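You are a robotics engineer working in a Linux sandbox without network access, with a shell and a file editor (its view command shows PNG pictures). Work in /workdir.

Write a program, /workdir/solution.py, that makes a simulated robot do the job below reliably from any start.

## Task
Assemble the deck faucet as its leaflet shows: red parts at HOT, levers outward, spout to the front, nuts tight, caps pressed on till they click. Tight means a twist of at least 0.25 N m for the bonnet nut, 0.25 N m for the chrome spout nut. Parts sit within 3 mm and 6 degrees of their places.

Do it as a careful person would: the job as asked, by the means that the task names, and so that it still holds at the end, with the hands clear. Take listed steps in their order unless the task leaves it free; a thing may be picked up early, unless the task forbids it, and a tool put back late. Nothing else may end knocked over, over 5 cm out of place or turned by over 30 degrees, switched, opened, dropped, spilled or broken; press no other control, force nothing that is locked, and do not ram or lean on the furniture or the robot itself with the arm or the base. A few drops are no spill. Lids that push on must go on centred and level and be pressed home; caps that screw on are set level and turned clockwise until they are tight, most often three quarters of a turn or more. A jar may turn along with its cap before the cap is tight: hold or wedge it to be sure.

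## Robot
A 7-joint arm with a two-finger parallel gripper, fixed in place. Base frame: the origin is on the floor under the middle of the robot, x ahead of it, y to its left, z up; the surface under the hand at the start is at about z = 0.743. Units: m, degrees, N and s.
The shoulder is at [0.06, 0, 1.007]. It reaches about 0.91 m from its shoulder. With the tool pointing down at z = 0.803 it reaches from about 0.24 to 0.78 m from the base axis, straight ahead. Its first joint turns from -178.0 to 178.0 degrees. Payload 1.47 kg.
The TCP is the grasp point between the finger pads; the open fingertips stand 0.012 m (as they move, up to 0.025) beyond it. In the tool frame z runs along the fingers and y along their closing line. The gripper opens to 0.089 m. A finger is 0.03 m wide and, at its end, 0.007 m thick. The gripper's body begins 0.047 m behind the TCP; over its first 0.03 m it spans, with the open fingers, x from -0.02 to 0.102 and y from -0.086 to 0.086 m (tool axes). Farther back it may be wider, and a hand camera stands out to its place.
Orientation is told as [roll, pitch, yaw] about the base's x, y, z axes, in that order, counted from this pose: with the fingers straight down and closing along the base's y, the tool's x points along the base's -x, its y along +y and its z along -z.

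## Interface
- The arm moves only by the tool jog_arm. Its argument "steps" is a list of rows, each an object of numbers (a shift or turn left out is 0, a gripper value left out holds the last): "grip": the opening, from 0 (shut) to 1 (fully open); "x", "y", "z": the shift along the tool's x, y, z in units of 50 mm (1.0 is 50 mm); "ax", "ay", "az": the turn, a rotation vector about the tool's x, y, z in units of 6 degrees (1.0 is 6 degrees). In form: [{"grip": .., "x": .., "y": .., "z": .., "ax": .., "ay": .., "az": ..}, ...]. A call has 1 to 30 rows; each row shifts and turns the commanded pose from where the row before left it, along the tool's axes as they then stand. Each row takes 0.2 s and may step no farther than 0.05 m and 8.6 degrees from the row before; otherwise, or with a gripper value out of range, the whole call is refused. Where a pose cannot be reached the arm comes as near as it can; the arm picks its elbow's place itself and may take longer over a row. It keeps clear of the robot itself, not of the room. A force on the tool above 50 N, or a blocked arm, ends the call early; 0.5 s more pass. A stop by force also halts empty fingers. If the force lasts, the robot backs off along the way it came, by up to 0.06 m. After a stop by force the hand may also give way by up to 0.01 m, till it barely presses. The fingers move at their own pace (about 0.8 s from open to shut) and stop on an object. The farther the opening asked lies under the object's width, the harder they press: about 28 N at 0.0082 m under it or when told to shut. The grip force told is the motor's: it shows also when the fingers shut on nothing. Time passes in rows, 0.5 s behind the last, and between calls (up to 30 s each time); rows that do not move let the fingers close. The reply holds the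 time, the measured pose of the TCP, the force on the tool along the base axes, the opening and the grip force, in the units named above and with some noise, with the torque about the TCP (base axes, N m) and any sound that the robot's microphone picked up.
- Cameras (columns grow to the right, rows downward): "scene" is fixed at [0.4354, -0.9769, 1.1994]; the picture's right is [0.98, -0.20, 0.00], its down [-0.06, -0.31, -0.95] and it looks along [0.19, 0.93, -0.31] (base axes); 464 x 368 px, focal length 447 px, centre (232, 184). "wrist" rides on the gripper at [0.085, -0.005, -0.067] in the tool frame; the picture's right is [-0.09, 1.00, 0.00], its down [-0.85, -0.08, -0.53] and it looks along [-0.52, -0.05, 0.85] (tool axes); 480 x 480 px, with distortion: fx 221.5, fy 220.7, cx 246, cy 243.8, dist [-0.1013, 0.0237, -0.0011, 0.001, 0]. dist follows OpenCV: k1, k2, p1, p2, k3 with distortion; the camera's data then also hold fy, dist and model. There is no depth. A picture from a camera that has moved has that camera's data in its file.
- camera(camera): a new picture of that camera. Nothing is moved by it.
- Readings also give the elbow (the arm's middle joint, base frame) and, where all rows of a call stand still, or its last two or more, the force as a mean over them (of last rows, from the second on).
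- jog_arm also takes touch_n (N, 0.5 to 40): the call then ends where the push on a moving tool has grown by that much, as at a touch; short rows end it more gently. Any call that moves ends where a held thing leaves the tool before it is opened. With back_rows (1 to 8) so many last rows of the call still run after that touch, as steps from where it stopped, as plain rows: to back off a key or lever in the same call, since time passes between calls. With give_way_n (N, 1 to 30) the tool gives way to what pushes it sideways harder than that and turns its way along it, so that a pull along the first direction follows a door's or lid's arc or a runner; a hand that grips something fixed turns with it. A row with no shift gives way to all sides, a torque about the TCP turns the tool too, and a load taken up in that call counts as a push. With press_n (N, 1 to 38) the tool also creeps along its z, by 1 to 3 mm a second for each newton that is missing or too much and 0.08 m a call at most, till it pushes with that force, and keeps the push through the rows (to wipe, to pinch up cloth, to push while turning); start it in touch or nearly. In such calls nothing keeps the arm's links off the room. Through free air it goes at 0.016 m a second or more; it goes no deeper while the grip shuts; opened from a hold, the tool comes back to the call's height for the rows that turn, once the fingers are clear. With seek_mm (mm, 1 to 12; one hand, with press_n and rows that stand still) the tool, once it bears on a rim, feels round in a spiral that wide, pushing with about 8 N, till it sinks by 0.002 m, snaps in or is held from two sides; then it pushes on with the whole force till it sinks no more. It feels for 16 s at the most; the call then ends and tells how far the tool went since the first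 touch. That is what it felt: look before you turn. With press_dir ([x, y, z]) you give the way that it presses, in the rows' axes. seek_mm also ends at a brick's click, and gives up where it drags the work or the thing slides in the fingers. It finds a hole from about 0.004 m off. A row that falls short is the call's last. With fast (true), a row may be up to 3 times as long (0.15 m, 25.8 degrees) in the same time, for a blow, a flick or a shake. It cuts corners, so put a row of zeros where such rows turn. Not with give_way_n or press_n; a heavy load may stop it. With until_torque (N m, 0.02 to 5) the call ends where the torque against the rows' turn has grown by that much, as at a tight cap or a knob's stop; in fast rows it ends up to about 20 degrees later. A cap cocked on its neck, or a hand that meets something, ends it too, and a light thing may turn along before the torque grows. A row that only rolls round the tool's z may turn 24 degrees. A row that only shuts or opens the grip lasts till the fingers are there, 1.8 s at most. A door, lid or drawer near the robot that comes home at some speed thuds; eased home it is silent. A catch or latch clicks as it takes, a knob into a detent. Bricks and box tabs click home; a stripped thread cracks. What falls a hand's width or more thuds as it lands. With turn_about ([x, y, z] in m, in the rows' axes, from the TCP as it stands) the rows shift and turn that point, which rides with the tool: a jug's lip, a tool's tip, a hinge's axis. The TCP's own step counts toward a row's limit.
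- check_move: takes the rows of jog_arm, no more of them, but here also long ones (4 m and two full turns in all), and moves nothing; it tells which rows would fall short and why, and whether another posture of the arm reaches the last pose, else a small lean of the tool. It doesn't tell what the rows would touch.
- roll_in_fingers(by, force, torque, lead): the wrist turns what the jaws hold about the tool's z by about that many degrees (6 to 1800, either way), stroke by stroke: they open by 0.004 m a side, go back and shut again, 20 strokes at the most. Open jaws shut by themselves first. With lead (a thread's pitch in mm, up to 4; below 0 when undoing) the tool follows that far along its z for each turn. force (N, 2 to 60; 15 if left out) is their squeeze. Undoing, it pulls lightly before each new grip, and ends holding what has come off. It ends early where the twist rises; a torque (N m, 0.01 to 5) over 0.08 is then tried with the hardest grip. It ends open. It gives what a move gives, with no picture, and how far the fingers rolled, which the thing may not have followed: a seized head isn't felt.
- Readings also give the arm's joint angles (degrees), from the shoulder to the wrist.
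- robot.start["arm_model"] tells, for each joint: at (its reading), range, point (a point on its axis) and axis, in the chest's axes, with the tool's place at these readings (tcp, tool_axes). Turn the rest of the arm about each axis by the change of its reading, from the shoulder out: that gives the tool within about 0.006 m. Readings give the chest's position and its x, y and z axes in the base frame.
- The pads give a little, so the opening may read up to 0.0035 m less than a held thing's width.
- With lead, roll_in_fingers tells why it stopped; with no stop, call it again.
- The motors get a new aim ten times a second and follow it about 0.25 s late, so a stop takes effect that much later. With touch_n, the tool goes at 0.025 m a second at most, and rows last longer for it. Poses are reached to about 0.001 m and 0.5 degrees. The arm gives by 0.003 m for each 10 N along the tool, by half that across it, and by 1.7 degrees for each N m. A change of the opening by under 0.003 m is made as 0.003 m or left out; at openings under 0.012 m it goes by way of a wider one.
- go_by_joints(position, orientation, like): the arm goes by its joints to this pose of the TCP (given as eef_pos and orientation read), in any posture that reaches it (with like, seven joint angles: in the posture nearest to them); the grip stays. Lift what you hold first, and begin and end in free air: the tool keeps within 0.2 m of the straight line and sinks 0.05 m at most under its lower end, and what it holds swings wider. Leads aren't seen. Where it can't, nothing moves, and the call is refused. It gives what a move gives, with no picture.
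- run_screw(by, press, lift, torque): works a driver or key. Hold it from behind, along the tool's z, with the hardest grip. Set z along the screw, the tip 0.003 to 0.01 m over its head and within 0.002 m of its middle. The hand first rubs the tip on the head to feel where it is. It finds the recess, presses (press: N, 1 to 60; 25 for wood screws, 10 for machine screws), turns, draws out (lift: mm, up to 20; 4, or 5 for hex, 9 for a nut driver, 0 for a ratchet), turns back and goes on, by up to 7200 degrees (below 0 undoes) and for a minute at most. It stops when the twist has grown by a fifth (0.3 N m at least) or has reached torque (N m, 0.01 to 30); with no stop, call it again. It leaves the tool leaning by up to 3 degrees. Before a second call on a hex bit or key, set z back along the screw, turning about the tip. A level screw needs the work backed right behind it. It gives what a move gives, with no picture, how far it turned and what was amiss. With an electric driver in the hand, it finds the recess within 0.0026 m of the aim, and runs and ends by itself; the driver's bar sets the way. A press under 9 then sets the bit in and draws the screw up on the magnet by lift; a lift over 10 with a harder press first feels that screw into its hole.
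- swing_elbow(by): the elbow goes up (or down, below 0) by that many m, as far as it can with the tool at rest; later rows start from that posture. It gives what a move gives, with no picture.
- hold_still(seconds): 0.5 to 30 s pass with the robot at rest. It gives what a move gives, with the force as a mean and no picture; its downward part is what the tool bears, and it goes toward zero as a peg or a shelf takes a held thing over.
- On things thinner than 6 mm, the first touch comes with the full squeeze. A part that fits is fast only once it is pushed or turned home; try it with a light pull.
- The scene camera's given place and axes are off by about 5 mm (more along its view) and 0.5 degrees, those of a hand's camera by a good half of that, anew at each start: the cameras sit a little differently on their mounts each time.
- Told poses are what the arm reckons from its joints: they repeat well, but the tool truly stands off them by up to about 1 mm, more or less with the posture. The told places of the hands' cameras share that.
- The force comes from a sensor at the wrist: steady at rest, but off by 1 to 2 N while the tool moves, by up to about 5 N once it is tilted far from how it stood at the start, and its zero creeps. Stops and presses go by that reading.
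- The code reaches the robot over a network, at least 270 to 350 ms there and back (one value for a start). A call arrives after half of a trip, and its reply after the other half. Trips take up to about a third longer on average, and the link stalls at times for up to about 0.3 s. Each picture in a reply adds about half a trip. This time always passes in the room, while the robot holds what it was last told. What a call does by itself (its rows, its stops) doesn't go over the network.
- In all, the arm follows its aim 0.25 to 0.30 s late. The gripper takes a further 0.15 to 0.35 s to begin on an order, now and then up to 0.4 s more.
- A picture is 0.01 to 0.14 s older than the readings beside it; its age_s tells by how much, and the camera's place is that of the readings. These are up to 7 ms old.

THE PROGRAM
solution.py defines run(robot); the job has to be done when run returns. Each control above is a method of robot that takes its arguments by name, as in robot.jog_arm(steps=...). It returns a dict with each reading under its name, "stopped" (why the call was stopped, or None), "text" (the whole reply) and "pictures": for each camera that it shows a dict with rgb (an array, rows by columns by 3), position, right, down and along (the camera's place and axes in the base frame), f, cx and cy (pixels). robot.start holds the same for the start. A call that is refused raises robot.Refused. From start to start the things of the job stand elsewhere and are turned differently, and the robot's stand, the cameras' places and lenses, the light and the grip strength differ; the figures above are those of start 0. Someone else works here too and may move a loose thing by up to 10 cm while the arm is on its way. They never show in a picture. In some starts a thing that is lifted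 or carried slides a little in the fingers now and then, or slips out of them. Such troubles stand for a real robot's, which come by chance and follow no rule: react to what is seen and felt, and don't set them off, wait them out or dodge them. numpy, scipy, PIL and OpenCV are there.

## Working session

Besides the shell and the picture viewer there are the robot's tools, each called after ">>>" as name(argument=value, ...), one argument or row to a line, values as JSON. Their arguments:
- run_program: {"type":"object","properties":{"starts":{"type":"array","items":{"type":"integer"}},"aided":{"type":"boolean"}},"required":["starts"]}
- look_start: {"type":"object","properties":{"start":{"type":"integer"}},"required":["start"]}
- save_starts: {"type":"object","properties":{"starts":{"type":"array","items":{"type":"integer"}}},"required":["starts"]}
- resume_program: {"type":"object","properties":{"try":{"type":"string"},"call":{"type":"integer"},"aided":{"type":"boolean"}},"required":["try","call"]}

Start 0 reads:
clock: 0.0
eef_pos: [0.3455, -0.3075, 1.1237]
orientation: [0.1, 0.0, -0.1]
contact_force: [0.0, 0.0, 0.0]
torque: [0.0, 0.0, 0.0]
opening: 0.0887
grip_force: 0.0
joint angles: [-19.9, -11.4, -23.7, 102.2, -4.5, 88.3, 137.0]
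elbow: [0.043, -0.0159, 1.3039]
chest position: [-0.0003, 0.0, 1.007]
chest axes: [[1.0, -0.0003, 0.0], [0.0003, 1.0, 0.0], [0.0, 0.0, 1.0]]
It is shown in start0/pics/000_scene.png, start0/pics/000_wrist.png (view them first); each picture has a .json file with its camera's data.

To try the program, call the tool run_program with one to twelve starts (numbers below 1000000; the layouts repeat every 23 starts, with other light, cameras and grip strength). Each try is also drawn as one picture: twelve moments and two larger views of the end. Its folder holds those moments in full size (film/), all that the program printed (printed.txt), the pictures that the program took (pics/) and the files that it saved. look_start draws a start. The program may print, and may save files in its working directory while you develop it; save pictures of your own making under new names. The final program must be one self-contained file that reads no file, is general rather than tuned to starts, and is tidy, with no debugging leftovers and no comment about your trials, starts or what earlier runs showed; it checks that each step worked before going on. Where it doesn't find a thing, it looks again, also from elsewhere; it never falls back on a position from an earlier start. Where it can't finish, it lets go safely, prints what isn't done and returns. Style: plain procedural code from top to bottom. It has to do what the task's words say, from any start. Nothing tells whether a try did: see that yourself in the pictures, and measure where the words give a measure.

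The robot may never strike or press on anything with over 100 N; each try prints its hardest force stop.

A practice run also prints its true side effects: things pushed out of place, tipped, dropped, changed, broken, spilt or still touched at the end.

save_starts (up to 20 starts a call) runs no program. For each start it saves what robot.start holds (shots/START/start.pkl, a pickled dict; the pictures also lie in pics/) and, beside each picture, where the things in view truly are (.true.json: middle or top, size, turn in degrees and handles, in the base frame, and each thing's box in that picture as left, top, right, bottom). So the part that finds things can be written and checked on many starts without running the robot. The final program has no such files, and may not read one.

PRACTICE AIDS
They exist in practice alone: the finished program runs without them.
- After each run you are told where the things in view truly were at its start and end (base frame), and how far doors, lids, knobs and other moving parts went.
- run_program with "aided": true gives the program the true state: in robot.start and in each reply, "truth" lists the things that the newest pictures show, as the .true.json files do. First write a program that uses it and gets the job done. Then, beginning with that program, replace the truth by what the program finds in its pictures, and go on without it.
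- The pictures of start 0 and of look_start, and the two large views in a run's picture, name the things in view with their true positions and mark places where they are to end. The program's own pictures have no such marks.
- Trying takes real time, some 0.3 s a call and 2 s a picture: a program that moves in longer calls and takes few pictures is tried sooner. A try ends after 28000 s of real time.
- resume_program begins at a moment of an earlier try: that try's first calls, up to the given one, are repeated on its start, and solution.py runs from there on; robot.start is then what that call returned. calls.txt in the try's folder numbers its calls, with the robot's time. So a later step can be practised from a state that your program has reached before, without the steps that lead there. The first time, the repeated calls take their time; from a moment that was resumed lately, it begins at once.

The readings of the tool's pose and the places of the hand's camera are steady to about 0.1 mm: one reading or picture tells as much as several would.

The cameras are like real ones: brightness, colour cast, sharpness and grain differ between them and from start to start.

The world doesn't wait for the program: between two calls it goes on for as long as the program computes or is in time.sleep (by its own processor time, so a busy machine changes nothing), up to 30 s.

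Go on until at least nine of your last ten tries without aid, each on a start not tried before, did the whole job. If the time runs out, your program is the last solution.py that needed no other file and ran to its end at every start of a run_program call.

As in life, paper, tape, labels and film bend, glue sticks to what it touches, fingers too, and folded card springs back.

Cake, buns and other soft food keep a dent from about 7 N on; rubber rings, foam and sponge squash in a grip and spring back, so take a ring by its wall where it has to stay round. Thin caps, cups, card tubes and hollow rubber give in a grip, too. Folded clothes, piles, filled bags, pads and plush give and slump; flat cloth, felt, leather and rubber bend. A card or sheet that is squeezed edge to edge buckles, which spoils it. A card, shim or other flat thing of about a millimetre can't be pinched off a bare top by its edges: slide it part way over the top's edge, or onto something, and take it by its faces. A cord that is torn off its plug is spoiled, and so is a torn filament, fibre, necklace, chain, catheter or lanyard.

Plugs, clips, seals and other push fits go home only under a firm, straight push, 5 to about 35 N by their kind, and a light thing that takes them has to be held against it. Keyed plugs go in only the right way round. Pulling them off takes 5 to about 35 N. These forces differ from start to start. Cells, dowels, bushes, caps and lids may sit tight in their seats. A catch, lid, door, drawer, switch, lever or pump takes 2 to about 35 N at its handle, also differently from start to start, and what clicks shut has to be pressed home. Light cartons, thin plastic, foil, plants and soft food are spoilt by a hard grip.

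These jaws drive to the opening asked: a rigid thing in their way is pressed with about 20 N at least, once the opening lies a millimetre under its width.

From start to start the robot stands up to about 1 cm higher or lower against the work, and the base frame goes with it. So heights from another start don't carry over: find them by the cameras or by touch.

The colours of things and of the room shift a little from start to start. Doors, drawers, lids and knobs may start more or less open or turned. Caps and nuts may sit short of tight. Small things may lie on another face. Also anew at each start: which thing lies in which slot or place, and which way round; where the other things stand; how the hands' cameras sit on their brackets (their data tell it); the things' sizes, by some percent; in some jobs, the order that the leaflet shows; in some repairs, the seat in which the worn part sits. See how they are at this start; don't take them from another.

```bash
cd /workdir && ls -laR . | head -50 && cat start0/pics/*.json && nproc && free -g && python3 -c "import cv2, scipy, numpy; print(cv2.__version__, scipy.__version__, numpy.__version__)"
```

```text
.:
total 16
drwxr-xr-x  4 agent agent 4096 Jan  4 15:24 .
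drwxr-xr-x 22 root  root  4096 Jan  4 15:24 ..
drwxr-xr-x  2 agent agent 4096 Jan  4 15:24 pics
drwxr-xr-x  3 agent agent 4096 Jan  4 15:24 start0

./pics:
total 8
drwxr-xr-x 2 agent agent 4096 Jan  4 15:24 .
drwxr-xr-x 4 agent agent 4096 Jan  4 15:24 ..

./start0:
total 12
drwxr-xr-x 3 agent agent 4096 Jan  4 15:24 .
drwxr-xr-x 4 agent agent 4096 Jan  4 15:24 ..
drwxr-xr-x 2 agent agent 4096 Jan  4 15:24 pics

./start0/pics:
total 656
drwxr-xr-x 2 agent agent   4096 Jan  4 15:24 .
drwxr-xr-x 3 agent agent   4096 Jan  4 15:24 ..
-rw-r--r-- 1 agent agent    198 Jan  1  1970 000_scene.json
-rw-r--r-- 1 agent agent 310095 Jan  1  1970 000_scene.png
-rw-r--r-- 1 agent agent    278 Jan  1  1970 000_wrist.json
-rw-r--r-- 1 agent agent 341752 Jan  1  1970 000_wrist.png
{"position": [0.4354, -0.9769, 1.1994], "right": [0.9793, -0.2022, 0.0], "down": [-0.0635, -0.3077, -0.9494], "along": [0.192, 0.9298, -0.3142], "f": 446.6, "cx": 232.0, "cy": 184.0, "age_s": 0.106}{"position": [0.2598, -0.3113, 1.1894], "right": [0.0938, 0.9956, -0.0003], "down": [0.847, -0.0797, 0.5256], "along": [0.5231, -0.0496, -0.8508], "f": 221.5, "cx": 246.0, "cy": 243.8, "fy": 220.7, "dist": [-0.1013, 0.0237, -0.0011, 0.001, 0], "model": "radial", "age_s": 0.043}2
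               total        used        free      shared  buff/cache   available
Mem:               3           0           3           0           0           3
Swap:              0           0           0
4.12.0 1.16.1 2.3.5
```

View /workdir/start0/pics/000_scene.png

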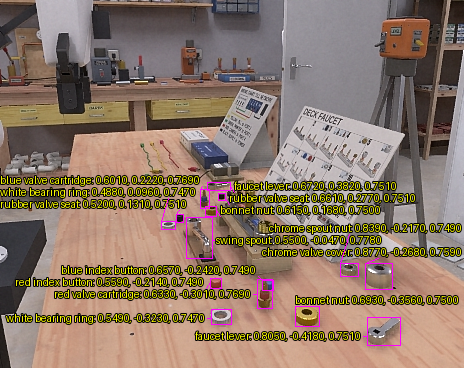

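View /workdir/start0/pics/000_wrist.png

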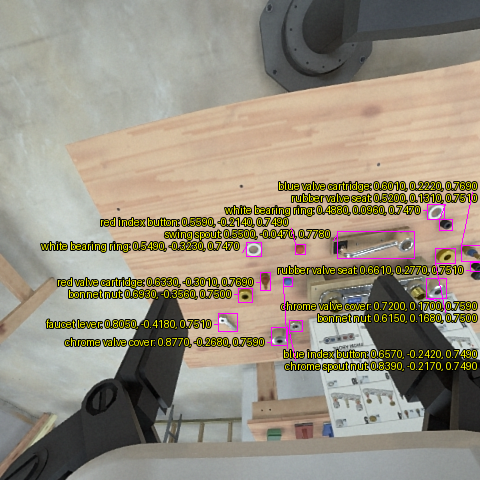

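>>> save_starts(
  starts=[0,1,2,3,4,5,6,7,8,9,10,11],
)

```text
shots/0: start.pkl, pics/000_scene.true.json, pics/000_wrist.true.json
shots/1: start.pkl, pics/000_scene.true.json, pics/000_wrist.true.json
shots/2: start.pkl, pics/000_scene.true.json, pics/000_wrist.true.json
shots/3: start.pkl, pics/000_scene.true.json, pics/000_wrist.true.json
shots/4: start.pkl, pics/000_scene.true.json, pics/000_wrist.true.json
shots/5: start.pkl, pics/000_scene.true.json, pics/000_wrist.true.json
shots/6: start.pkl, pics/000_scene.true.json, pics/000_wrist.true.json
shots/7: start.pkl, pics/000_scene.true.json, pics/000_wrist.true.json
shots/8: start.pkl, pics/000_scene.true.json, pics/000_wrist.true.json
shots/9: start.pkl, pics/000_scene.true.json, pics/000_wrist.true.json
shots/10: start.pkl, pics/000_scene.true.json, pics/000_wrist.true.json
shots/11: start.pkl, pics/000_scene.true.json, pics/000_wrist.true.json
```

```bash
cd /workdir && ls -R shots/0 && cat shots/0/pics/000_scene.true.json && echo && cat shots/0/pics/000_wrist.true.json && python3 -c "
import pickle
d=pickle.load(open('shots/0/start.pkl','rb'))
for k,v in d.items():
    if k=='pictures':
        for c,p in v.items(): print(c,{a:(b if a!='rgb' else b.shape) for a,b in p.items()})
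    else: print(k,':',v)
"
```

```text
shots/0:
pics
start.pkl

shots/0/pics:
000_scene.json
000_scene.png
000_scene.true.json
000_wrist.json
000_wrist.png
000_wrist.true.json
{"time_s": 0.0, "things": [{"name": "rubber valve seat", "centre": [0.52, 0.131, 0.751], "size": [0.02, 0.02, 0.016], "yaw": -129.0, "tilt": 0, "foot_top_z": [0.743, 0.759], "box": [176, 214, 183, 222]}, {"name": "red valve cartridge", "centre": [0.633, -0.301, 0.769], "size": [0.026, 0.026, 0.053], "yaw": -86.0, "tilt": 0, "foot_top_z": [0.743, 0.796], "box": [257, 279, 272, 308]}, {"name": "chrome valve cover", "centre": [0.72, 0.17, 0.759], "size": [0.049, 0.049, 0.032], "yaw": -69.0, "tilt": 0, "foot_top_z": [0.743, 0.775]}, {"name": "faucet lever", "centre": [0.672, 0.382, 0.751], "size": [0.079, 0.027, 0.016], "yaw": 19.0, "tilt": 0, "foot_top_z": [0.743, 0.759], "box": [207, 182, 230, 190]}, {"name": "white bearing ring", "centre": [0.488, 0.096, 0.747], "size": [0.036, 0.036, 0.008], "yaw": -87.0, "tilt": 0, "foot_top_z": [0.743, 0.751], "box": [161, 221, 175, 229]}, {"name": "rubber valve seat", "centre": [0.661, 0.277, 0.751], "size": [0.02, 0.02, 0.016], "yaw": -112.0, "tilt": 0, "foot_top_z": [0.743, 0.759], "box": [218, 193, 225, 200]}, {"name": "blue valve cartridge", "centre": [0.601, 0.222, 0.769], "size": [0.026, 0.026, 0.053], "yaw": -102.0, "tilt": 0, "foot_top_z": [0.743, 0.796], "box": [200, 189, 209, 208]}, {"name": "chrome valve cover", "centre": [0.877, -0.268, 0.759], "size": [0.049, 0.049, 0.032], "yaw": -99.0, "tilt": 0, "foot_top_z": [0.743, 0.775], "box": [365, 263, 392, 289]}, {"name": "faucet lever", "centre": [0.805, -0.418, 0.751], "size": [0.079, 0.027, 0.016], "yaw": 30.0, "tilt": 0, "foot_top_z": [0.743, 0.759], "box": [367, 317, 400, 345]}, {"name": "white bearing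 ring", "centre": [0.549, -0.323, 0.747], "size": [0.036, 0.036, 0.008], "yaw": -39.0, "tilt": 0, "foot_top_z": [0.743, 0.751], "box": [211, 309, 231, 324]}, {"name": "swing spout", "centre": [0.55, -0.047, 0.778], "size": [0.036, 0.167, 0.047], "yaw": 5.0, "tilt": 0, "foot_top_z": [0.755, 0.801], "box": [186, 217, 212, 258]}, {"name": "bonnet nut", "centre": [0.615, 0.168, 0.75], "size": [0.04, 0.04, 0.015], "yaw": -56.0, "tilt": 0, "foot_top_z": [0.743, 0.758], "box": [205, 206, 216, 216]}, {"name": "red index button", "centre": [0.559, -0.214, 0.749], "size": [0.022, 0.022, 0.013], "yaw": -90.0, "tilt": 0, "foot_top_z": [0.743, 0.755], "box": [210, 278, 221, 288]}, {"name": "bonnet nut", "centre": [0.693, -0.356, 0.75], "size": [0.04, 0.04, 0.015], "yaw": -75.0, "tilt": 0, "foot_top_z": [0.743, 0.758], "box": [295, 306, 319, 326]}, {"name": "blue index button", "centre": [0.657, -0.242, 0.749], "size": [0.022, 0.022, 0.013], "yaw": -104.0, "tilt": 0, "foot_top_z": [0.743, 0.755], "box": [262, 280, 273, 290]}, {"name": "chrome spout nut", "centre": [0.839, -0.217, 0.749], "size": [0.036, 0.036, 0.012], "yaw": -55.0, "tilt": 0, "foot_top_z": [0.743, 0.755], "box": [340, 263, 358, 276]}]}
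{"time_s": 0.0, "things": [{"name": "rubber valve seat", "centre": [0.52, 0.131, 0.751], "size": [0.02, 0.02, 0.016], "yaw": -129.0, "tilt": 0, "foot_top_z": [0.743, 0.759], "box": [439, 219, 452, 230]}, {"name": "red valve cartridge", "centre": [0.633, -0.301, 0.769], "size": [0.026, 0.026, 0.053], "yaw": -86.0, "tilt": 0, "foot_top_z": [0.743, 0.796], "box": [260, 272, 270, 290]}, {"name": "chrome valve cover", "centre": [0.72, 0.17, 0.759], "size": [0.049, 0.049, 0.032], "yaw": -69.0, "tilt": 0, "foot_top_z": [0.743, 0.775], "box": [426, 278, 446, 298]}, {"name": "faucet lever", "centre": [0.672, 0.382, 0.751], "size": [0.079, 0.027, 0.016], "yaw": 19.0, "tilt": 0, "foot_top_z": [0.743, 0.759]}, {"name": "white bearing ring", "centre": [0.488, 0.096, 0.747], "size": [0.036, 0.036, 0.008], "yaw": -87.0, "tilt": 0, "foot_top_z": [0.743, 0.751], "box": [427, 204, 444, 219]}, {"name": "rubber valve seat", "centre": [0.661, 0.277, 0.751], "size": [0.02, 0.02, 0.016], "yaw": -112.0, "tilt": 0, "foot_top_z": [0.743, 0.759], "box": [470, 262, 483, 271]}, {"name": "blue valve cartridge", "centre": [0.601, 0.222, 0.769], "size": [0.026, 0.026, 0.053], "yaw": -102.0, "tilt": 0, "foot_top_z": [0.743, 0.796], "box": [461, 245, 484, 261]}, {"name": "chrome valve cover", "centre": [0.877, -0.268, 0.759], "size": [0.049, 0.049, 0.032], "yaw": -99.0, "tilt": 0, "foot_top_z": [0.743, 0.775], "box": [271, 327, 287, 345]}, {"name": "faucet lever", "centre": [0.805, -0.418, 0.751], "size": [0.079, 0.027, 0.016], "yaw": 30.0, "tilt": 0, "foot_top_z": [0.743, 0.759], "box": [218, 313, 237, 331]}, {"name": "white bearing ring", "centre": [0.549, -0.323, 0.747], "size": [0.036, 0.036, 0.008], "yaw": -39.0, "tilt": 0, "foot_top_z": [0.743, 0.751], "box": [246, 242, 261, 256]}, {"name": "swing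 spout", "centre": [0.55, -0.047, 0.778], "size": [0.036, 0.167, 0.047], "yaw": 5.0, "tilt": 0, "foot_top_z": [0.755, 0.801], "box": [337, 231, 414, 258]}, {"name": "bonnet nut", "centre": [0.615, 0.168, 0.75], "size": [0.04, 0.04, 0.015], "yaw": -56.0, "tilt": 0, "foot_top_z": [0.743, 0.758], "box": [435, 248, 455, 263]}, {"name": "red index button", "centre": [0.559, -0.214, 0.749], "size": [0.022, 0.022, 0.013], "yaw": -90.0, "tilt": 0, "foot_top_z": [0.743, 0.755], "box": [295, 244, 305, 254]}, {"name": "bonnet nut", "centre": [0.693, -0.356, 0.75], "size": [0.04, 0.04, 0.015], "yaw": -75.0, "tilt": 0, "foot_top_z": [0.743, 0.758], "box": [238, 288, 252, 302]}, {"name": "blue index button", "centre": [0.657, -0.242, 0.749], "size": [0.022, 0.022, 0.013], "yaw": -104.0, "tilt": 0, "foot_top_z": [0.743, 0.755], "box": [283, 277, 292, 286]}, {"name": "chrome spout nut", "centre": [0.839, -0.217, 0.749], "size": [0.036, 0.036, 0.012], "yaw": -55.0, "tilt": 0, "foot_top_z": [0.743, 0.755], "box": [289, 320, 302, 331]}]}stopped : None
text : clock: 0.0
eef_pos: [0.3455, -0.3075, 1.1237]
orientation: [0.1, 0.0, -0.1]
contact_force: [0.0, 0.0, 0.0]
torque: [0.0, 0.0, 0.0]
opening: 0.0887
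grip_force: 0.0
joint angles: [-19.9, -11.4, -23.7, 102.2, -4.5, 88.3, 137.0]
elbow: [0.043, -0.0159, 1.3039]
chest position: [-0.0003, 0.0, 1.007]
chest axes: [[1.0, -0.0003, 0.0], [0.0003, 1.0, 0.0], [0.0, 0.0, 1.0]]
clock : 0.0
eef_pos : [0.3455, -0.3075, 1.1237]
orientation : [0.1, 0.0, -0.1]
contact_force : [0.0, 0.0, 0.0]
torque : [0.0, 0.0, 0.0]
opening : 0.0887
grip_force : 0.0
joint angles : [-19.9, -11.4, -23.7, 102.2, -4.5, 88.3, 137.0]
elbow : [0.043, -0.0159, 1.3039]
chest position : [-0.0003, 0.0, 1.007]
chest axes : [[1.0, -0.0003, 0.0], [0.0003, 1.0, 0.0], [0.0, 0.0, 1.0]]
scene {'position': array([ 0.4354, -0.9769,  1.1994]), 'right': array([ 0.9793, -0.2022,  0.    ]), 'down': array([-0.0635, -0.3077, -0.9494]), 'along': array([ 0.192 ,  0.9298, -0.3142]), 'f': 446.6, 'cx': 232.0, 'cy': 184.0, 'age_s': 0.106, 'rgb': (368, 464, 3)}
wrist {'position': array([ 0.2598, -0.3113,  1.1894]), 'right': array([ 9.380e-02,  9.956e-01, -3.000e-04]), 'down': array([ 0.847 , -0.0797,  0.5256]), 'along': array([ 0.5231, -0.0496, -0.8508]), 'f': 221.5, 'cx': 246.0, 'cy': 243.8, 'fy': 220.7, 'dist': array([-0.1013,  0.0237, -0.0011,  0.001 ,  0.    ]), 'model': 'radial', 'age_s': 0.043, 'rgb': (480, 480, 3)}
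arm_model : {'at': [-19.94, -11.43, -23.66, 102.23, -4.5, 88.3, 137.0], 'range': [[-175.0, 175.0], [-116.0, 118.0], [-175.0, 175.0], [-3.0, 181.0], [-175.0, 175.0], [-95.0, 178.0], [-175.0, 175.0]], 'point': [[0.06, 0.0, 0.0], [0.06, 0.0, 0.0], [0.0054, 0.0198, 0.2872], [0.0425, -0.0161, 0.2967], [0.2902, -0.2559, 0.3636], [0.2902, -0.2559, 0.3636], [0.3458, -0.3076, 0.2665]], 'axis': [[0.0, 0.0, 1.0], [0.3411, 0.94, 0.0], [-0.1863, 0.0676, 0.9802], [0.6822, 0.7268, 0.0795], [0.7305, -0.6823, -0.0303], [0.6826, 0.7308, 0.0011], [0.0003, 0.0012, -1.0]], 'slides': [False, False, False, False, False, False, False], 'tcp': [0.3458, -0.3074, 0.1167], 'tool_axes': [[-1.0, 0.0008, -0.0003], [0.0008, 1.0, 0.0012], [0.0003, 0.0012, -1.0]]}
```

>>> save_starts(
  starts=[12,13,14,15,16,17,18,19,20,21,22,23,24],
)

```text
shots/12: start.pkl, pics/000_scene.true.json, pics/000_wrist.true.json
shots/13: start.pkl, pics/000_scene.true.json, pics/000_wrist.true.json
shots/14: start.pkl, pics/000_scene.true.json, pics/000_wrist.true.json
shots/15: start.pkl, pics/000_scene.true.json, pics/000_wrist.true.json
shots/16: start.pkl, pics/000_scene.true.json, pics/000_wrist.true.json
shots/17: start.pkl, pics/000_scene.true.json, pics/000_wrist.true.json
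shots/18: start.pkl, pics/000_scene.true.json, pics/000_wrist.true.json
shots/19: start.pkl, pics/000_scene.true.json, pics/000_wrist.true.json
shots/20: start.pkl, pics/000_scene.true.json, pics/000_wrist.true.json
shots/21: start.pkl, pics/000_scene.true.json, pics/000_wrist.true.json
shots/22: start.pkl, pics/000_scene.true.json, pics/000_wrist.true.json
shots/23: start.pkl, pics/000_scene.true.json, pics/000_wrist.true.json
shots/24: start.pkl, pics/000_scene.true.json, pics/000_wrist.true.json
```

```bash
cd /workdir && mkdir -p tmp && python3 -c "
from PIL import Image
a=Image.open('shots/0/pics/000_scene.png').resize((464*3,368*3),Image.LANCZOS); a.save('tmp/a.png')
a=Image.open('shots/0/pics/000_wrist.png').crop((180,160,480,460)).resize((1200,1200),Image.LANCZOS); a.save('tmp/b.png')
W=Image.new('RGB',(464*4,368*3))
for i in range(12): W.paste(Image.open(f'shots/{i}/pics/000_scene.png'),(464*(i%4),368*(i//4)))
W.save('tmp/c.png')
W=Image.new('RGB',(480*4,480*3))
for i in range(12): W.paste(Image.open(f'shots/{i}/pics/000_wrist.png'),(480*(i%4),480*(i//4)))
W.save('tmp/d.png')
"
```

```text
(no output)
```

View /workdir/tmp/a.png

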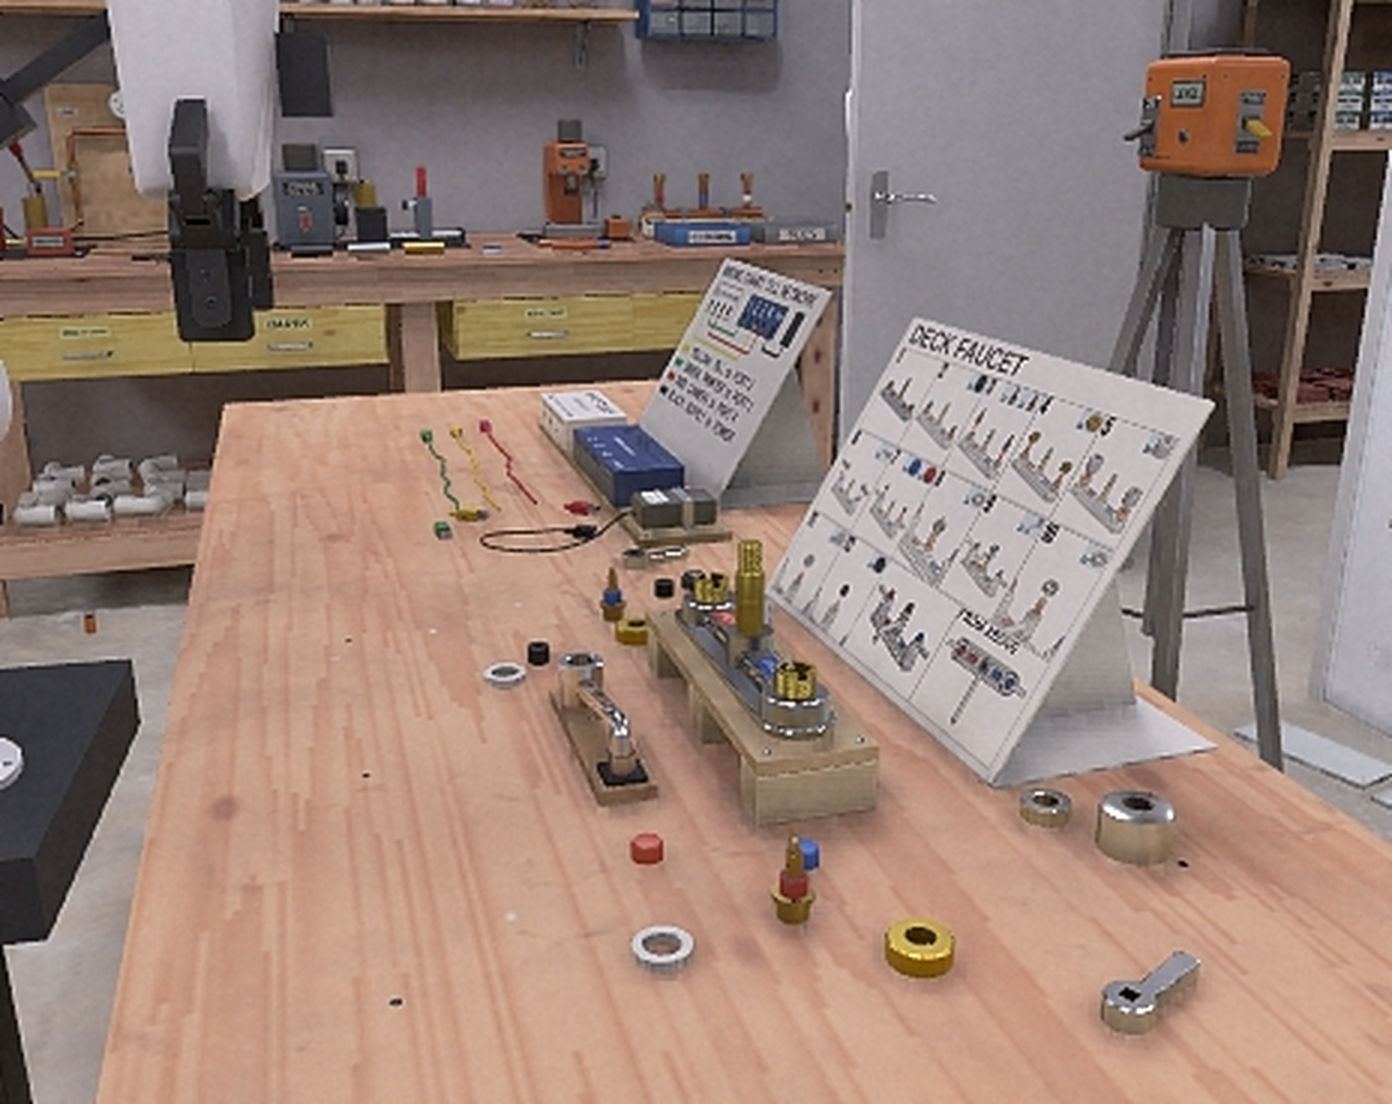

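View /workdir/tmp/b.png

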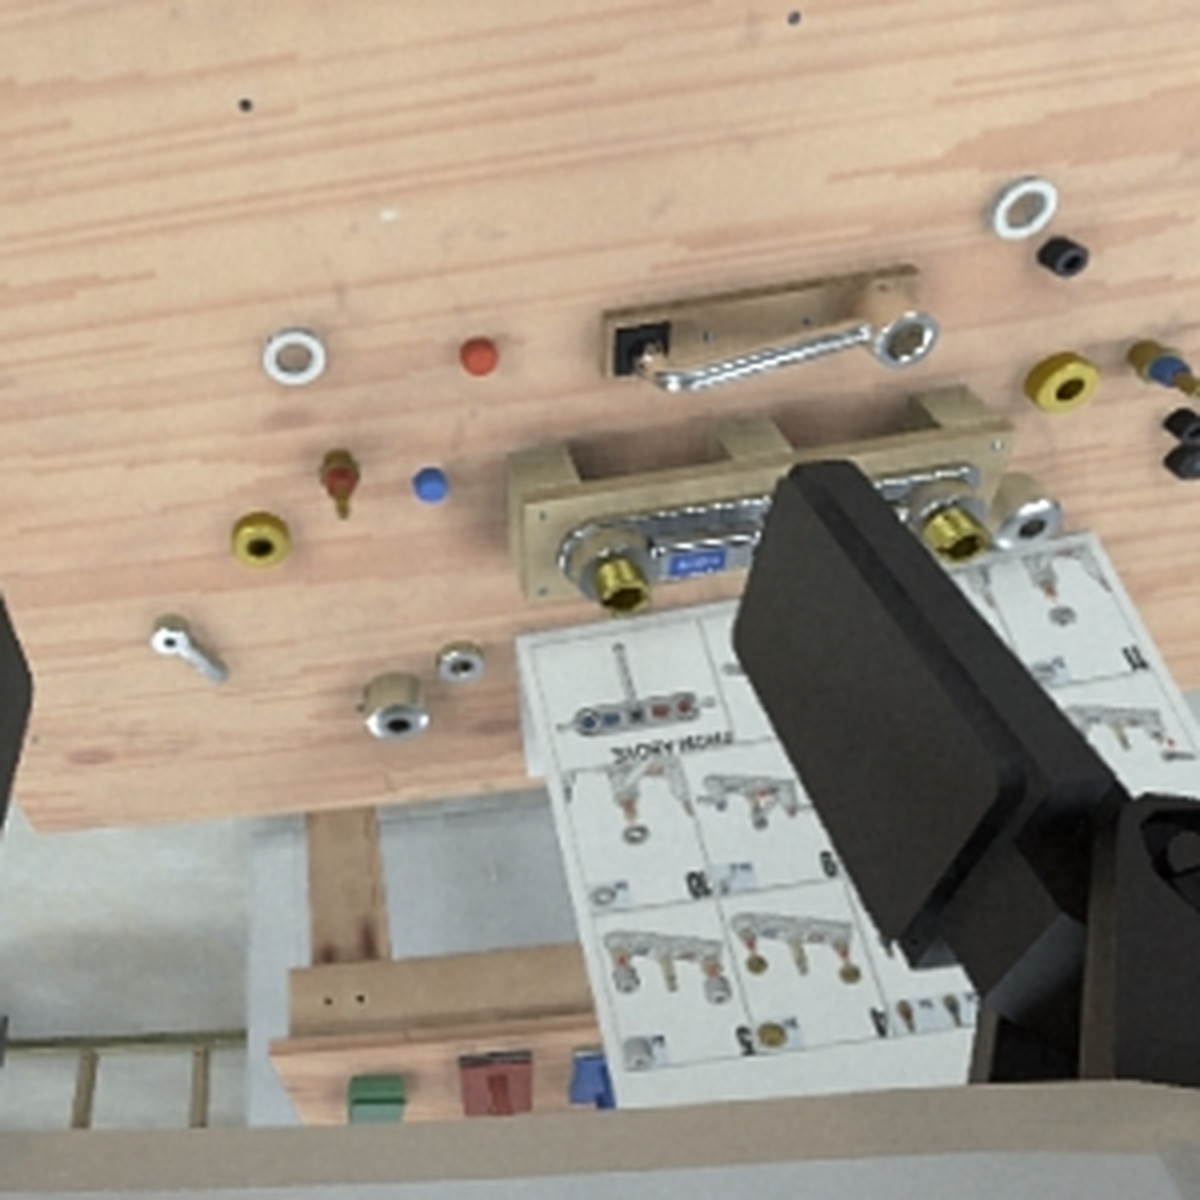

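View /workdir/tmp/c.png

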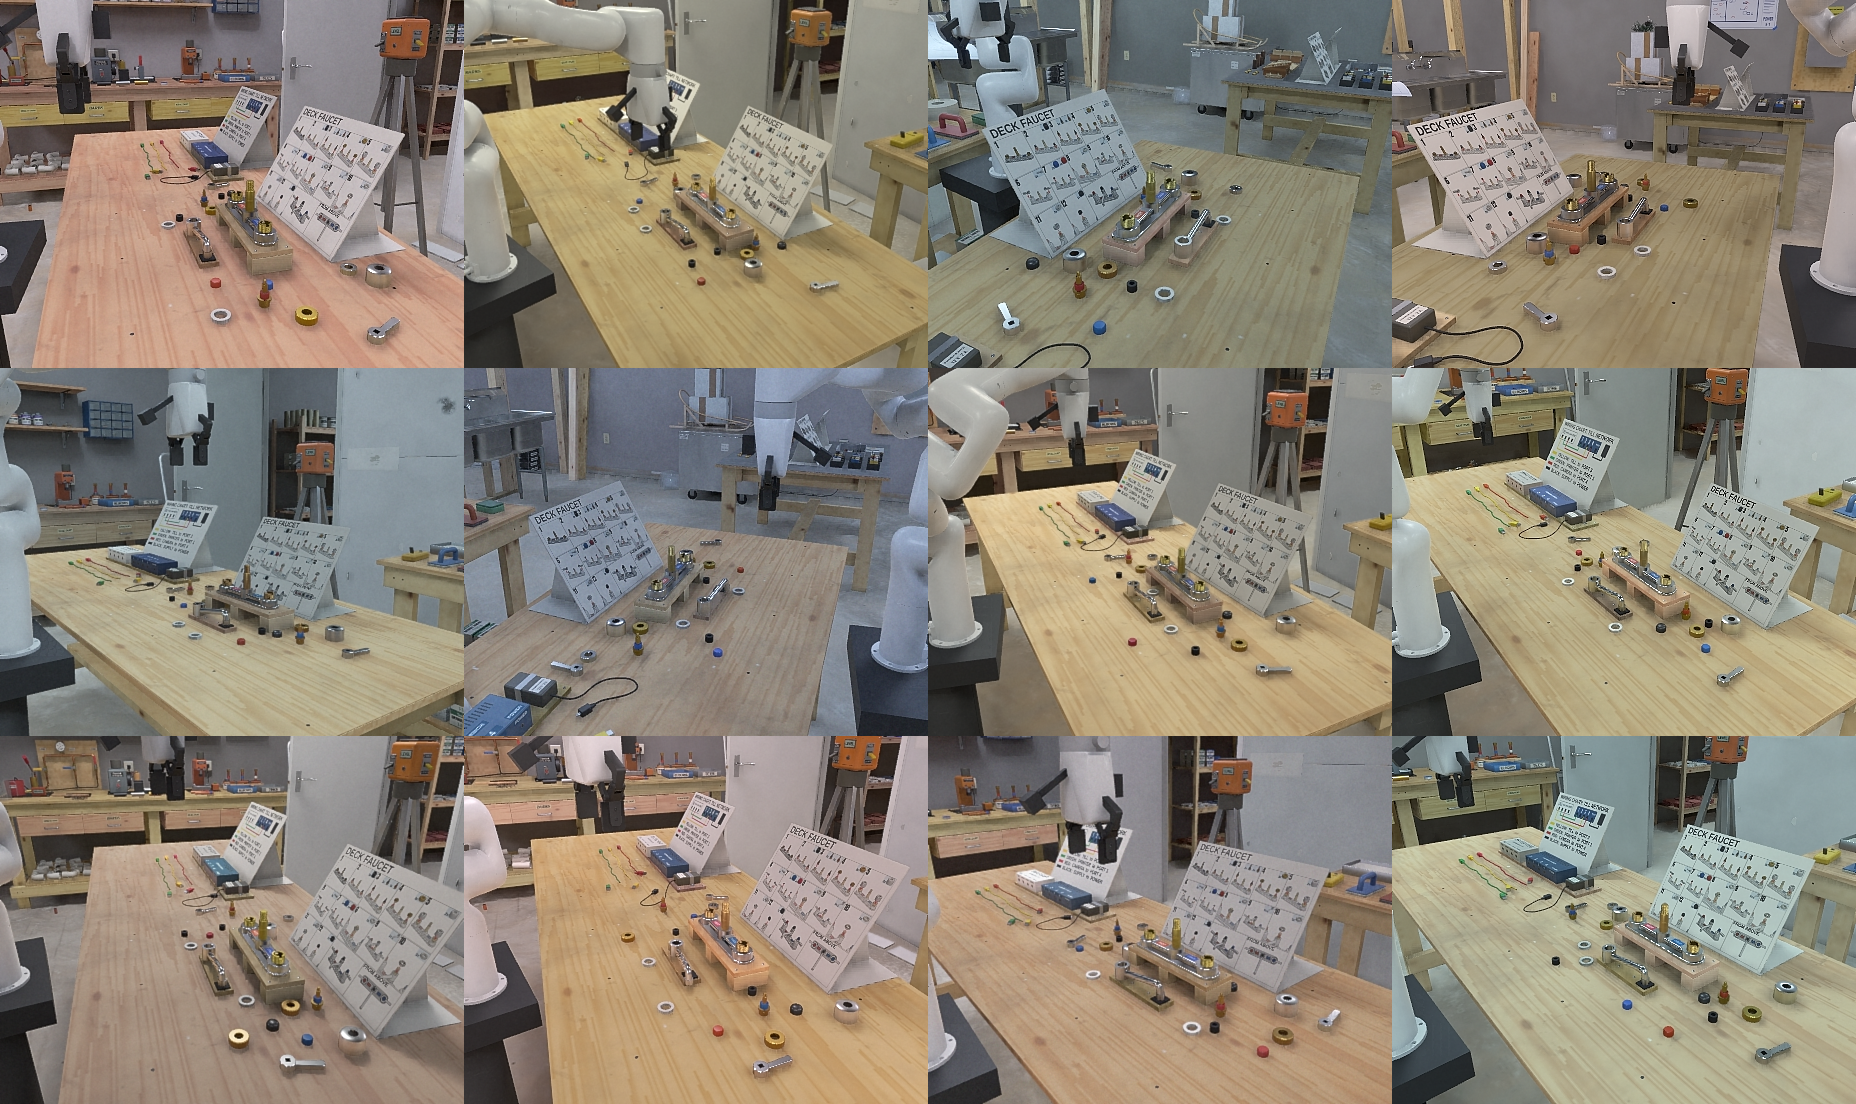

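View /workdir/tmp/d.png

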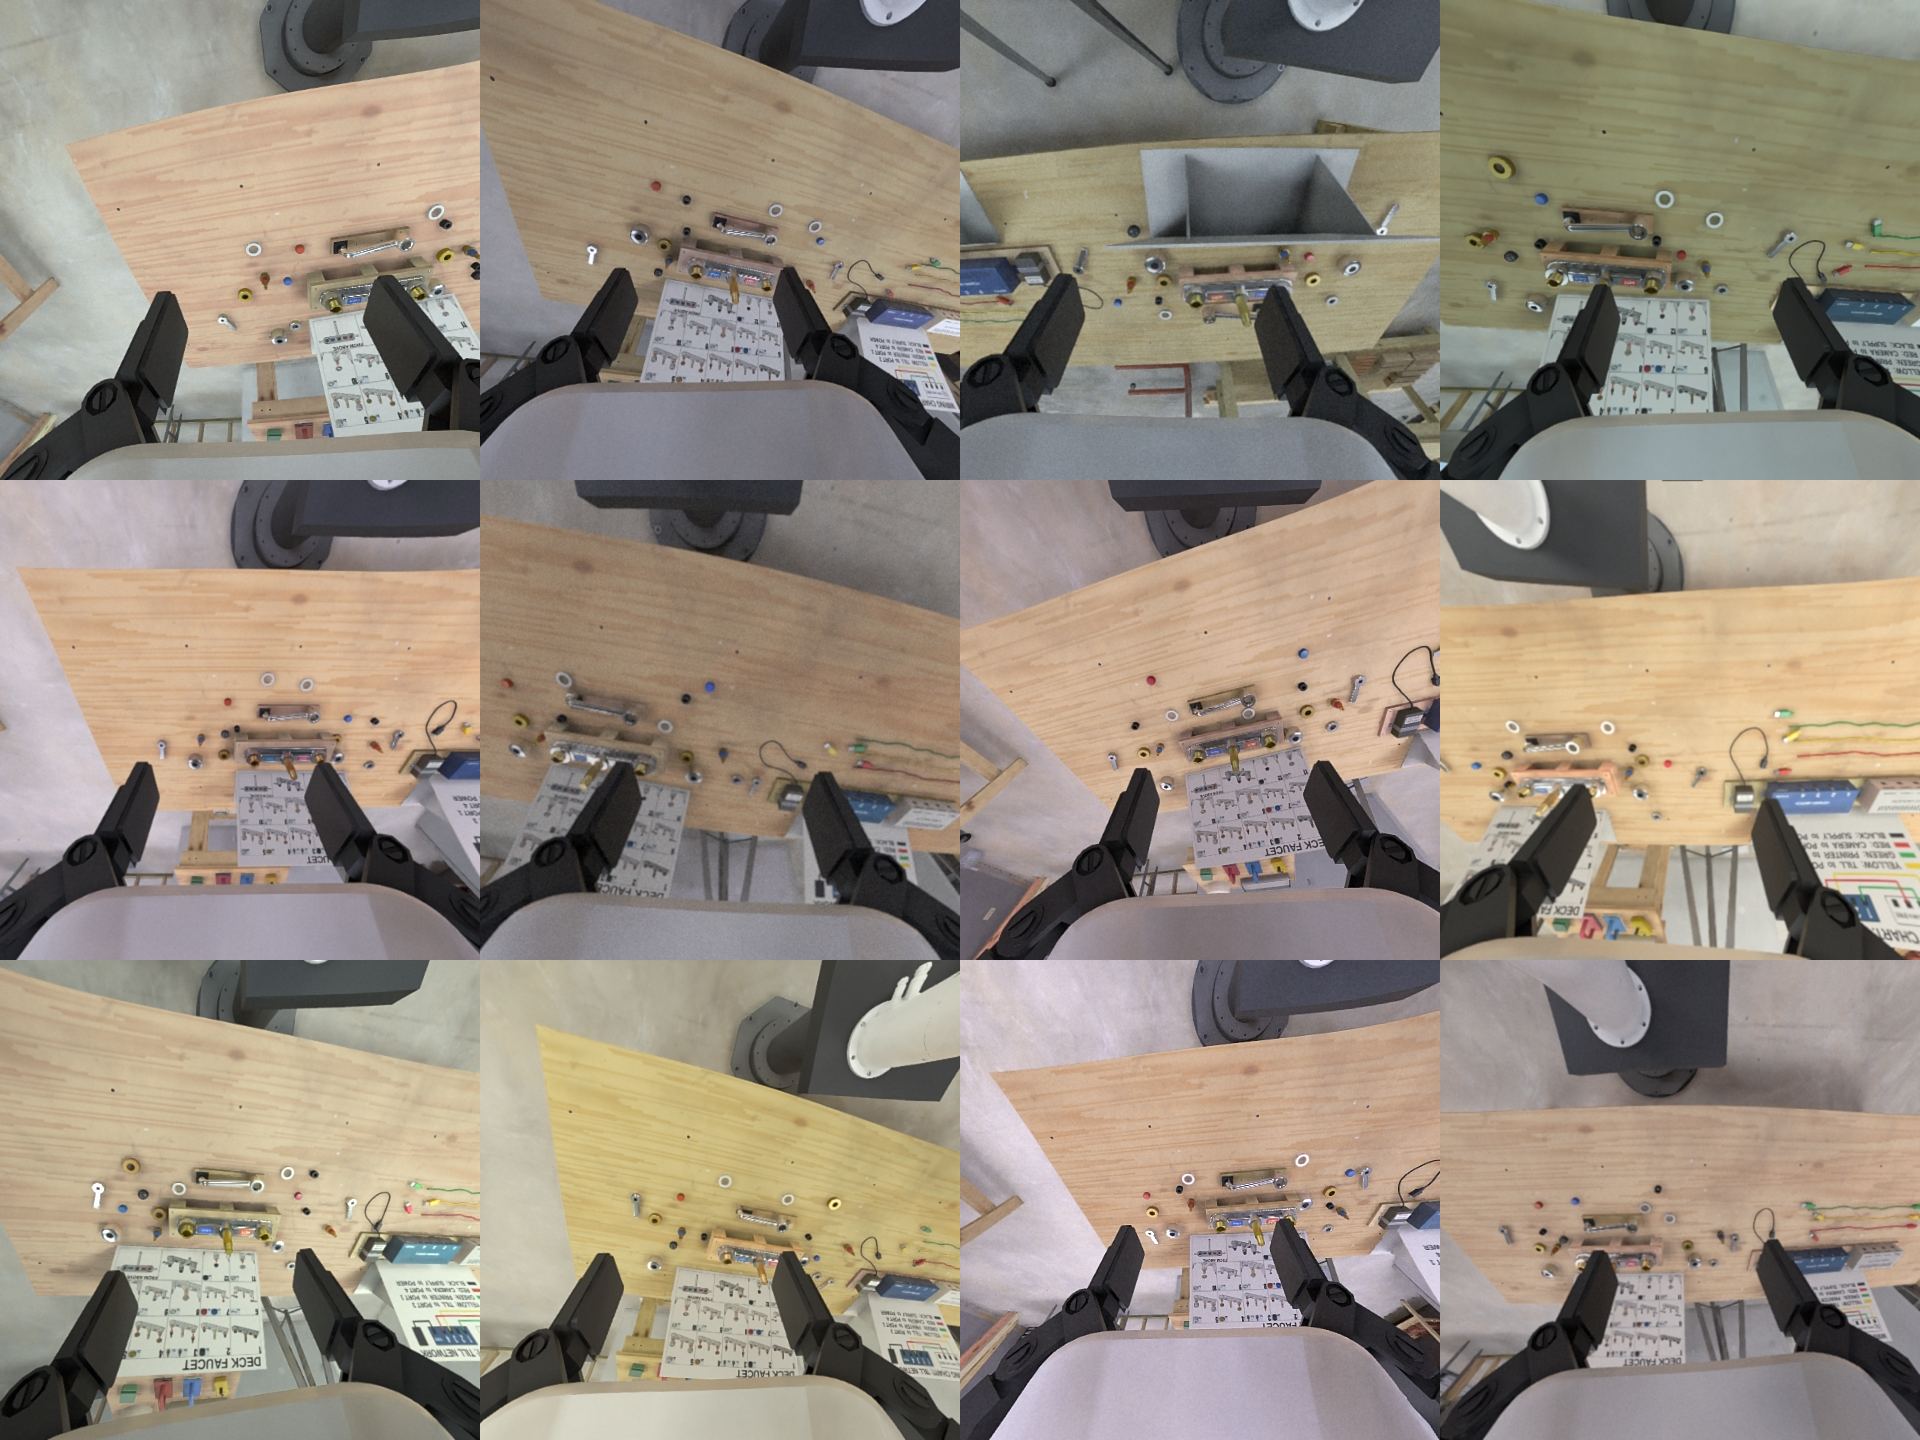

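```bash
cd /workdir && python3 -c "
from PIL import Image
W=Image.new('RGB',(464*4,368*3))
for i in range(12): W.paste(Image.open(f'shots/{i+12}/pics/000_scene.png'),(464*(i%4),368*(i//4)))
W.save('tmp/c.png')
W=Image.new('RGB',(480*4,480*3))
for i in range(12): W.paste(Image.open(f'shots/{i+12}/pics/000_wrist.png'),(480*(i%4),480*(i//4)))
W.save('tmp/d.png')
import pickle,json,numpy as np
np.set_printoptions(precision=3,suppress=True,linewidth=200)
from scipy.spatial.transform import Rotation as R
for i in range(25):
    d=pickle.load(open(f'shots/{i}/start.pkl','rb'))
    w=d['pictures']['wrist']
    Rt=R.from_euler('xyz',d['orientation'],degrees=True).as_matrix()@np.diag([-1,1,-1])
    T={}
    for c in ('scene','wrist'):
        for t in json.load(open(f'shots/{i}/pics/000_{c}.true.json'))['things']: T[(t['name'],tuple(t['centre']))]=t
    rs=[np.hypot(t['centre'][0]-0.06,t['centre'][1]) for t in T.values()]
    sp=[t for t in T.values() if t['name']=='swing spout'][0]
    print(i,d['eef_pos'],d['orientation'],d['chest position'][2],'cam',Rt.T@(w['position']-d['eef_pos']),Rt.T@w['along'],w['f'],len(T),'r %.2f %.2f'%(min(rs),max(rs)),sp['centre'],sp['yaw'],sp['size'])
"
```

```text
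0 [0.3455, -0.3075, 1.1237] [0.1, 0.0, -0.1] 1.007 cam [ 0.086 -0.004 -0.066] [-0.523 -0.05   0.851] 221.5 16 r 0.44 0.86 [0.55, -0.047, 0.778] 5.0 [0.036, 0.167, 0.047]
1 [0.3602, -0.2906, 1.09] [0.0, 0.0, 0.0] 1.0069 cam [ 0.089  0.006 -0.066] [-0.528  0.02   0.849] 180.7 16 r 0.42 0.84 [0.513, -0.198, 0.774] -15.0 [0.035, 0.161, 0.045]
2 [0.3236, -0.1942, 1.1426] [0.0, 0.1, 0.0] 1.0069 cam [ 0.09  -0.003 -0.067] [-0.571  0.071  0.818] 230.5 16 r 0.49 0.79 [0.763, -0.004, 0.769] -171.0 [0.039, 0.182, 0.051]
3 [0.3912, 0.0209, 1.0944] [-0.1, -0.1, -0.1] 1.007 cam [ 0.091 -0.003 -0.066] [-0.573 -0.011  0.819] 209.0 16 r 0.41 0.86 [0.514, -0.148, 0.776] -8.0 [0.038, 0.179, 0.05]
4 [0.3782, -0.2665, 1.1704] [0.0, 0.0, 0.1] 1.0068 cam [ 0.09  -0.005 -0.065] [-0.547  0.03   0.837] 196.2 16 r 0.41 0.79 [0.552, -0.083, 0.769] 1.0 [0.034, 0.159, 0.045]
5 [0.372, 0.1223, 1.1333] [0.0, 0.0, 0.0] 1.0069 cam [ 0.086 -0.    -0.066] [-0.561  0.011  0.828] 215.4 16 r 0.42 0.84 [0.521, -0.162, 0.775] -16.0 [0.036, 0.168, 0.047]
6 [0.3895, 0.0345, 1.1657] [0.1, 0.1, 0.0] 1.007 cam [ 0.091 -0.005 -0.066] [-0.586 -0.01   0.81 ] 196.8 16 r 0.45 0.83 [0.549, 0.048, 0.769] 13.0 [0.036, 0.169, 0.047]
7 [0.3298, 0.3243, 1.1359] [-0.1, 0.0, 0.0] 1.0071 cam [ 0.089  0.005 -0.063] [-0.464  0.002  0.886] 195.9 16 r 0.43 0.78 [0.533, -0.038, 0.771] 6.0 [0.036, 0.166, 0.046]
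8 [0.4192, -0.2244, 1.1743] [0.0, 0.0, 0.0] 1.007 cam [ 0.09   0.006 -0.069] [-0.462  0.067  0.884] 201.0 16 r 0.46 0.81 [0.526, -0.182, 0.772] -11.0 [0.036, 0.166, 0.046]
9 [0.2547, -0.3701, 1.1802] [0.0, 0.0, 0.1] 1.0069 cam [ 0.09   0.002 -0.066] [-0.519  0.032  0.854] 199.5 16 r 0.39 0.82 [0.489, -0.204, 0.782] -19.0 [0.035, 0.164, 0.046]
10 [0.3451, -0.2099, 1.138] [0.0, 0.0, 0.1] 1.007 cam [ 0.09   0.006 -0.063] [-0.58  -0.034  0.814] 175.2 16 r 0.43 0.84 [0.532, -0.07, 0.776] 2.0 [0.038, 0.178, 0.05]
11 [0.3023, 0.1077, 1.1613] [-0.2, 0.0, -0.2] 1.0071 cam [ 0.094  0.    -0.069] [-0.513  0.03   0.858] 191.5 16 r 0.40 0.83 [0.559, -0.119, 0.773] -3.0 [0.036, 0.168, 0.047]
12 [0.3913, -0.0008, 1.1789] [0.1, 0.0, -0.1] 1.0071 cam [ 0.09   0.003 -0.069] [-0.483  0.016  0.876] 182.4 16 r 0.40 0.83 [0.431, -0.34, 0.787] -31.0 [0.038, 0.177, 0.05]
13 [0.4696, -0.0518, 1.1035] [0.2, 0.1, 0.2] 1.007 cam [ 0.09   0.001 -0.068] [-0.538  0.023  0.843] 223.3 16 r 0.38 0.82 [0.504, -0.136, 0.775] -3.0 [0.037, 0.173, 0.048]
14 [0.3891, -0.1951, 1.0888] [0.0, 0.0, 0.0] 1.007 cam [ 0.087 -0.001 -0.065] [-0.538 -0.049  0.842] 190.8 16 r 0.48 0.83 [0.4, -0.403, 0.779] -36.0 [0.033, 0.156, 0.044]
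15 [0.4641, -0.2024, 1.158] [0.0, 0.0, 0.0] 1.007 cam [ 0.087  0.004 -0.068] [-0.586  0.066  0.808] 191.6 16 r 0.42 0.82 [0.559, -0.004, 0.782] 12.0 [0.035, 0.164, 0.046]
16 [0.3817, 0.0879, 1.1147] [0.0, 0.0, 0.0] 1.0071 cam [ 0.089  0.005 -0.065] [-0.5   -0.03   0.866] 254.1 16 r 0.39 0.82 [0.52, -0.13, 0.774] -7.0 [0.036, 0.17, 0.047]
17 [0.3429, 0.2526, 1.1239] [-0.1, 0.1, 0.0] 1.0069 cam [ 0.086  0.005 -0.067] [-0.54  -0.062  0.839] 225.8 16 r 0.44 0.84 [0.552, -0.033, 0.771] 3.0 [0.038, 0.178, 0.05]
18 [0.4422, 0.0318, 1.1477] [0.1, -0.1, -0.1] 1.0071 cam [ 0.093  0.002 -0.068] [-0.577 -0.053  0.815] 200.8 16 r 0.49 0.79 [0.541, 0.109, 0.774] 8.0 [0.033, 0.155, 0.043]
19 [0.3826, 0.0825, 1.1055] [0.0, -0.1, 0.2] 1.007 cam [ 0.095  0.005 -0.065] [-0.459  0.071  0.886] 210.1 16 r 0.42 0.83 [0.538, -0.063, 0.778] -5.0 [0.038, 0.176, 0.049]
20 [0.3917, -0.0046, 1.0916] [0.0, 0.0, -0.1] 1.0068 cam [ 0.096 -0.004 -0.069] [-0.545 -0.005  0.838] 224.2 16 r 0.45 0.79 [0.52, -0.126, 0.786] -6.0 [0.037, 0.173, 0.048]
21 [0.3909, -0.0226, 1.0961] [0.1, 0.0, 0.1] 1.007 cam [ 0.095 -0.004 -0.068] [-0.48  -0.014  0.877] 230.3 16 r 0.39 0.81 [0.512, -0.177, 0.771] -18.0 [0.035, 0.165, 0.046]
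22 [0.3747, 0.102, 1.08] [0.0, 0.1, -0.4] 1.007 cam [ 0.088  0.005 -0.067] [-0.475  0.033  0.879] 183.1 16 r 0.43 0.86 [0.531, -0.133, 0.772] -6.0 [0.036, 0.166, 0.046]
23 [0.3841, -0.2584, 1.1121] [0.0, 0.0, 0.0] 1.0069 cam [ 0.095  0.005 -0.069] [-0.454  0.038  0.89 ] 174.3 16 r 0.44 0.86 [0.55, -0.047, 0.778] 5.0 [0.036, 0.167, 0.047]
24 [0.2293, -0.3147, 1.1366] [0.0, 0.0, 0.0] 1.007 cam [ 0.091 -0.002 -0.065] [-0.55   0.019  0.835] 211.3 16 r 0.42 0.84 [0.513, -0.198, 0.774] -15.0 [0.035, 0.161, 0.045]
```

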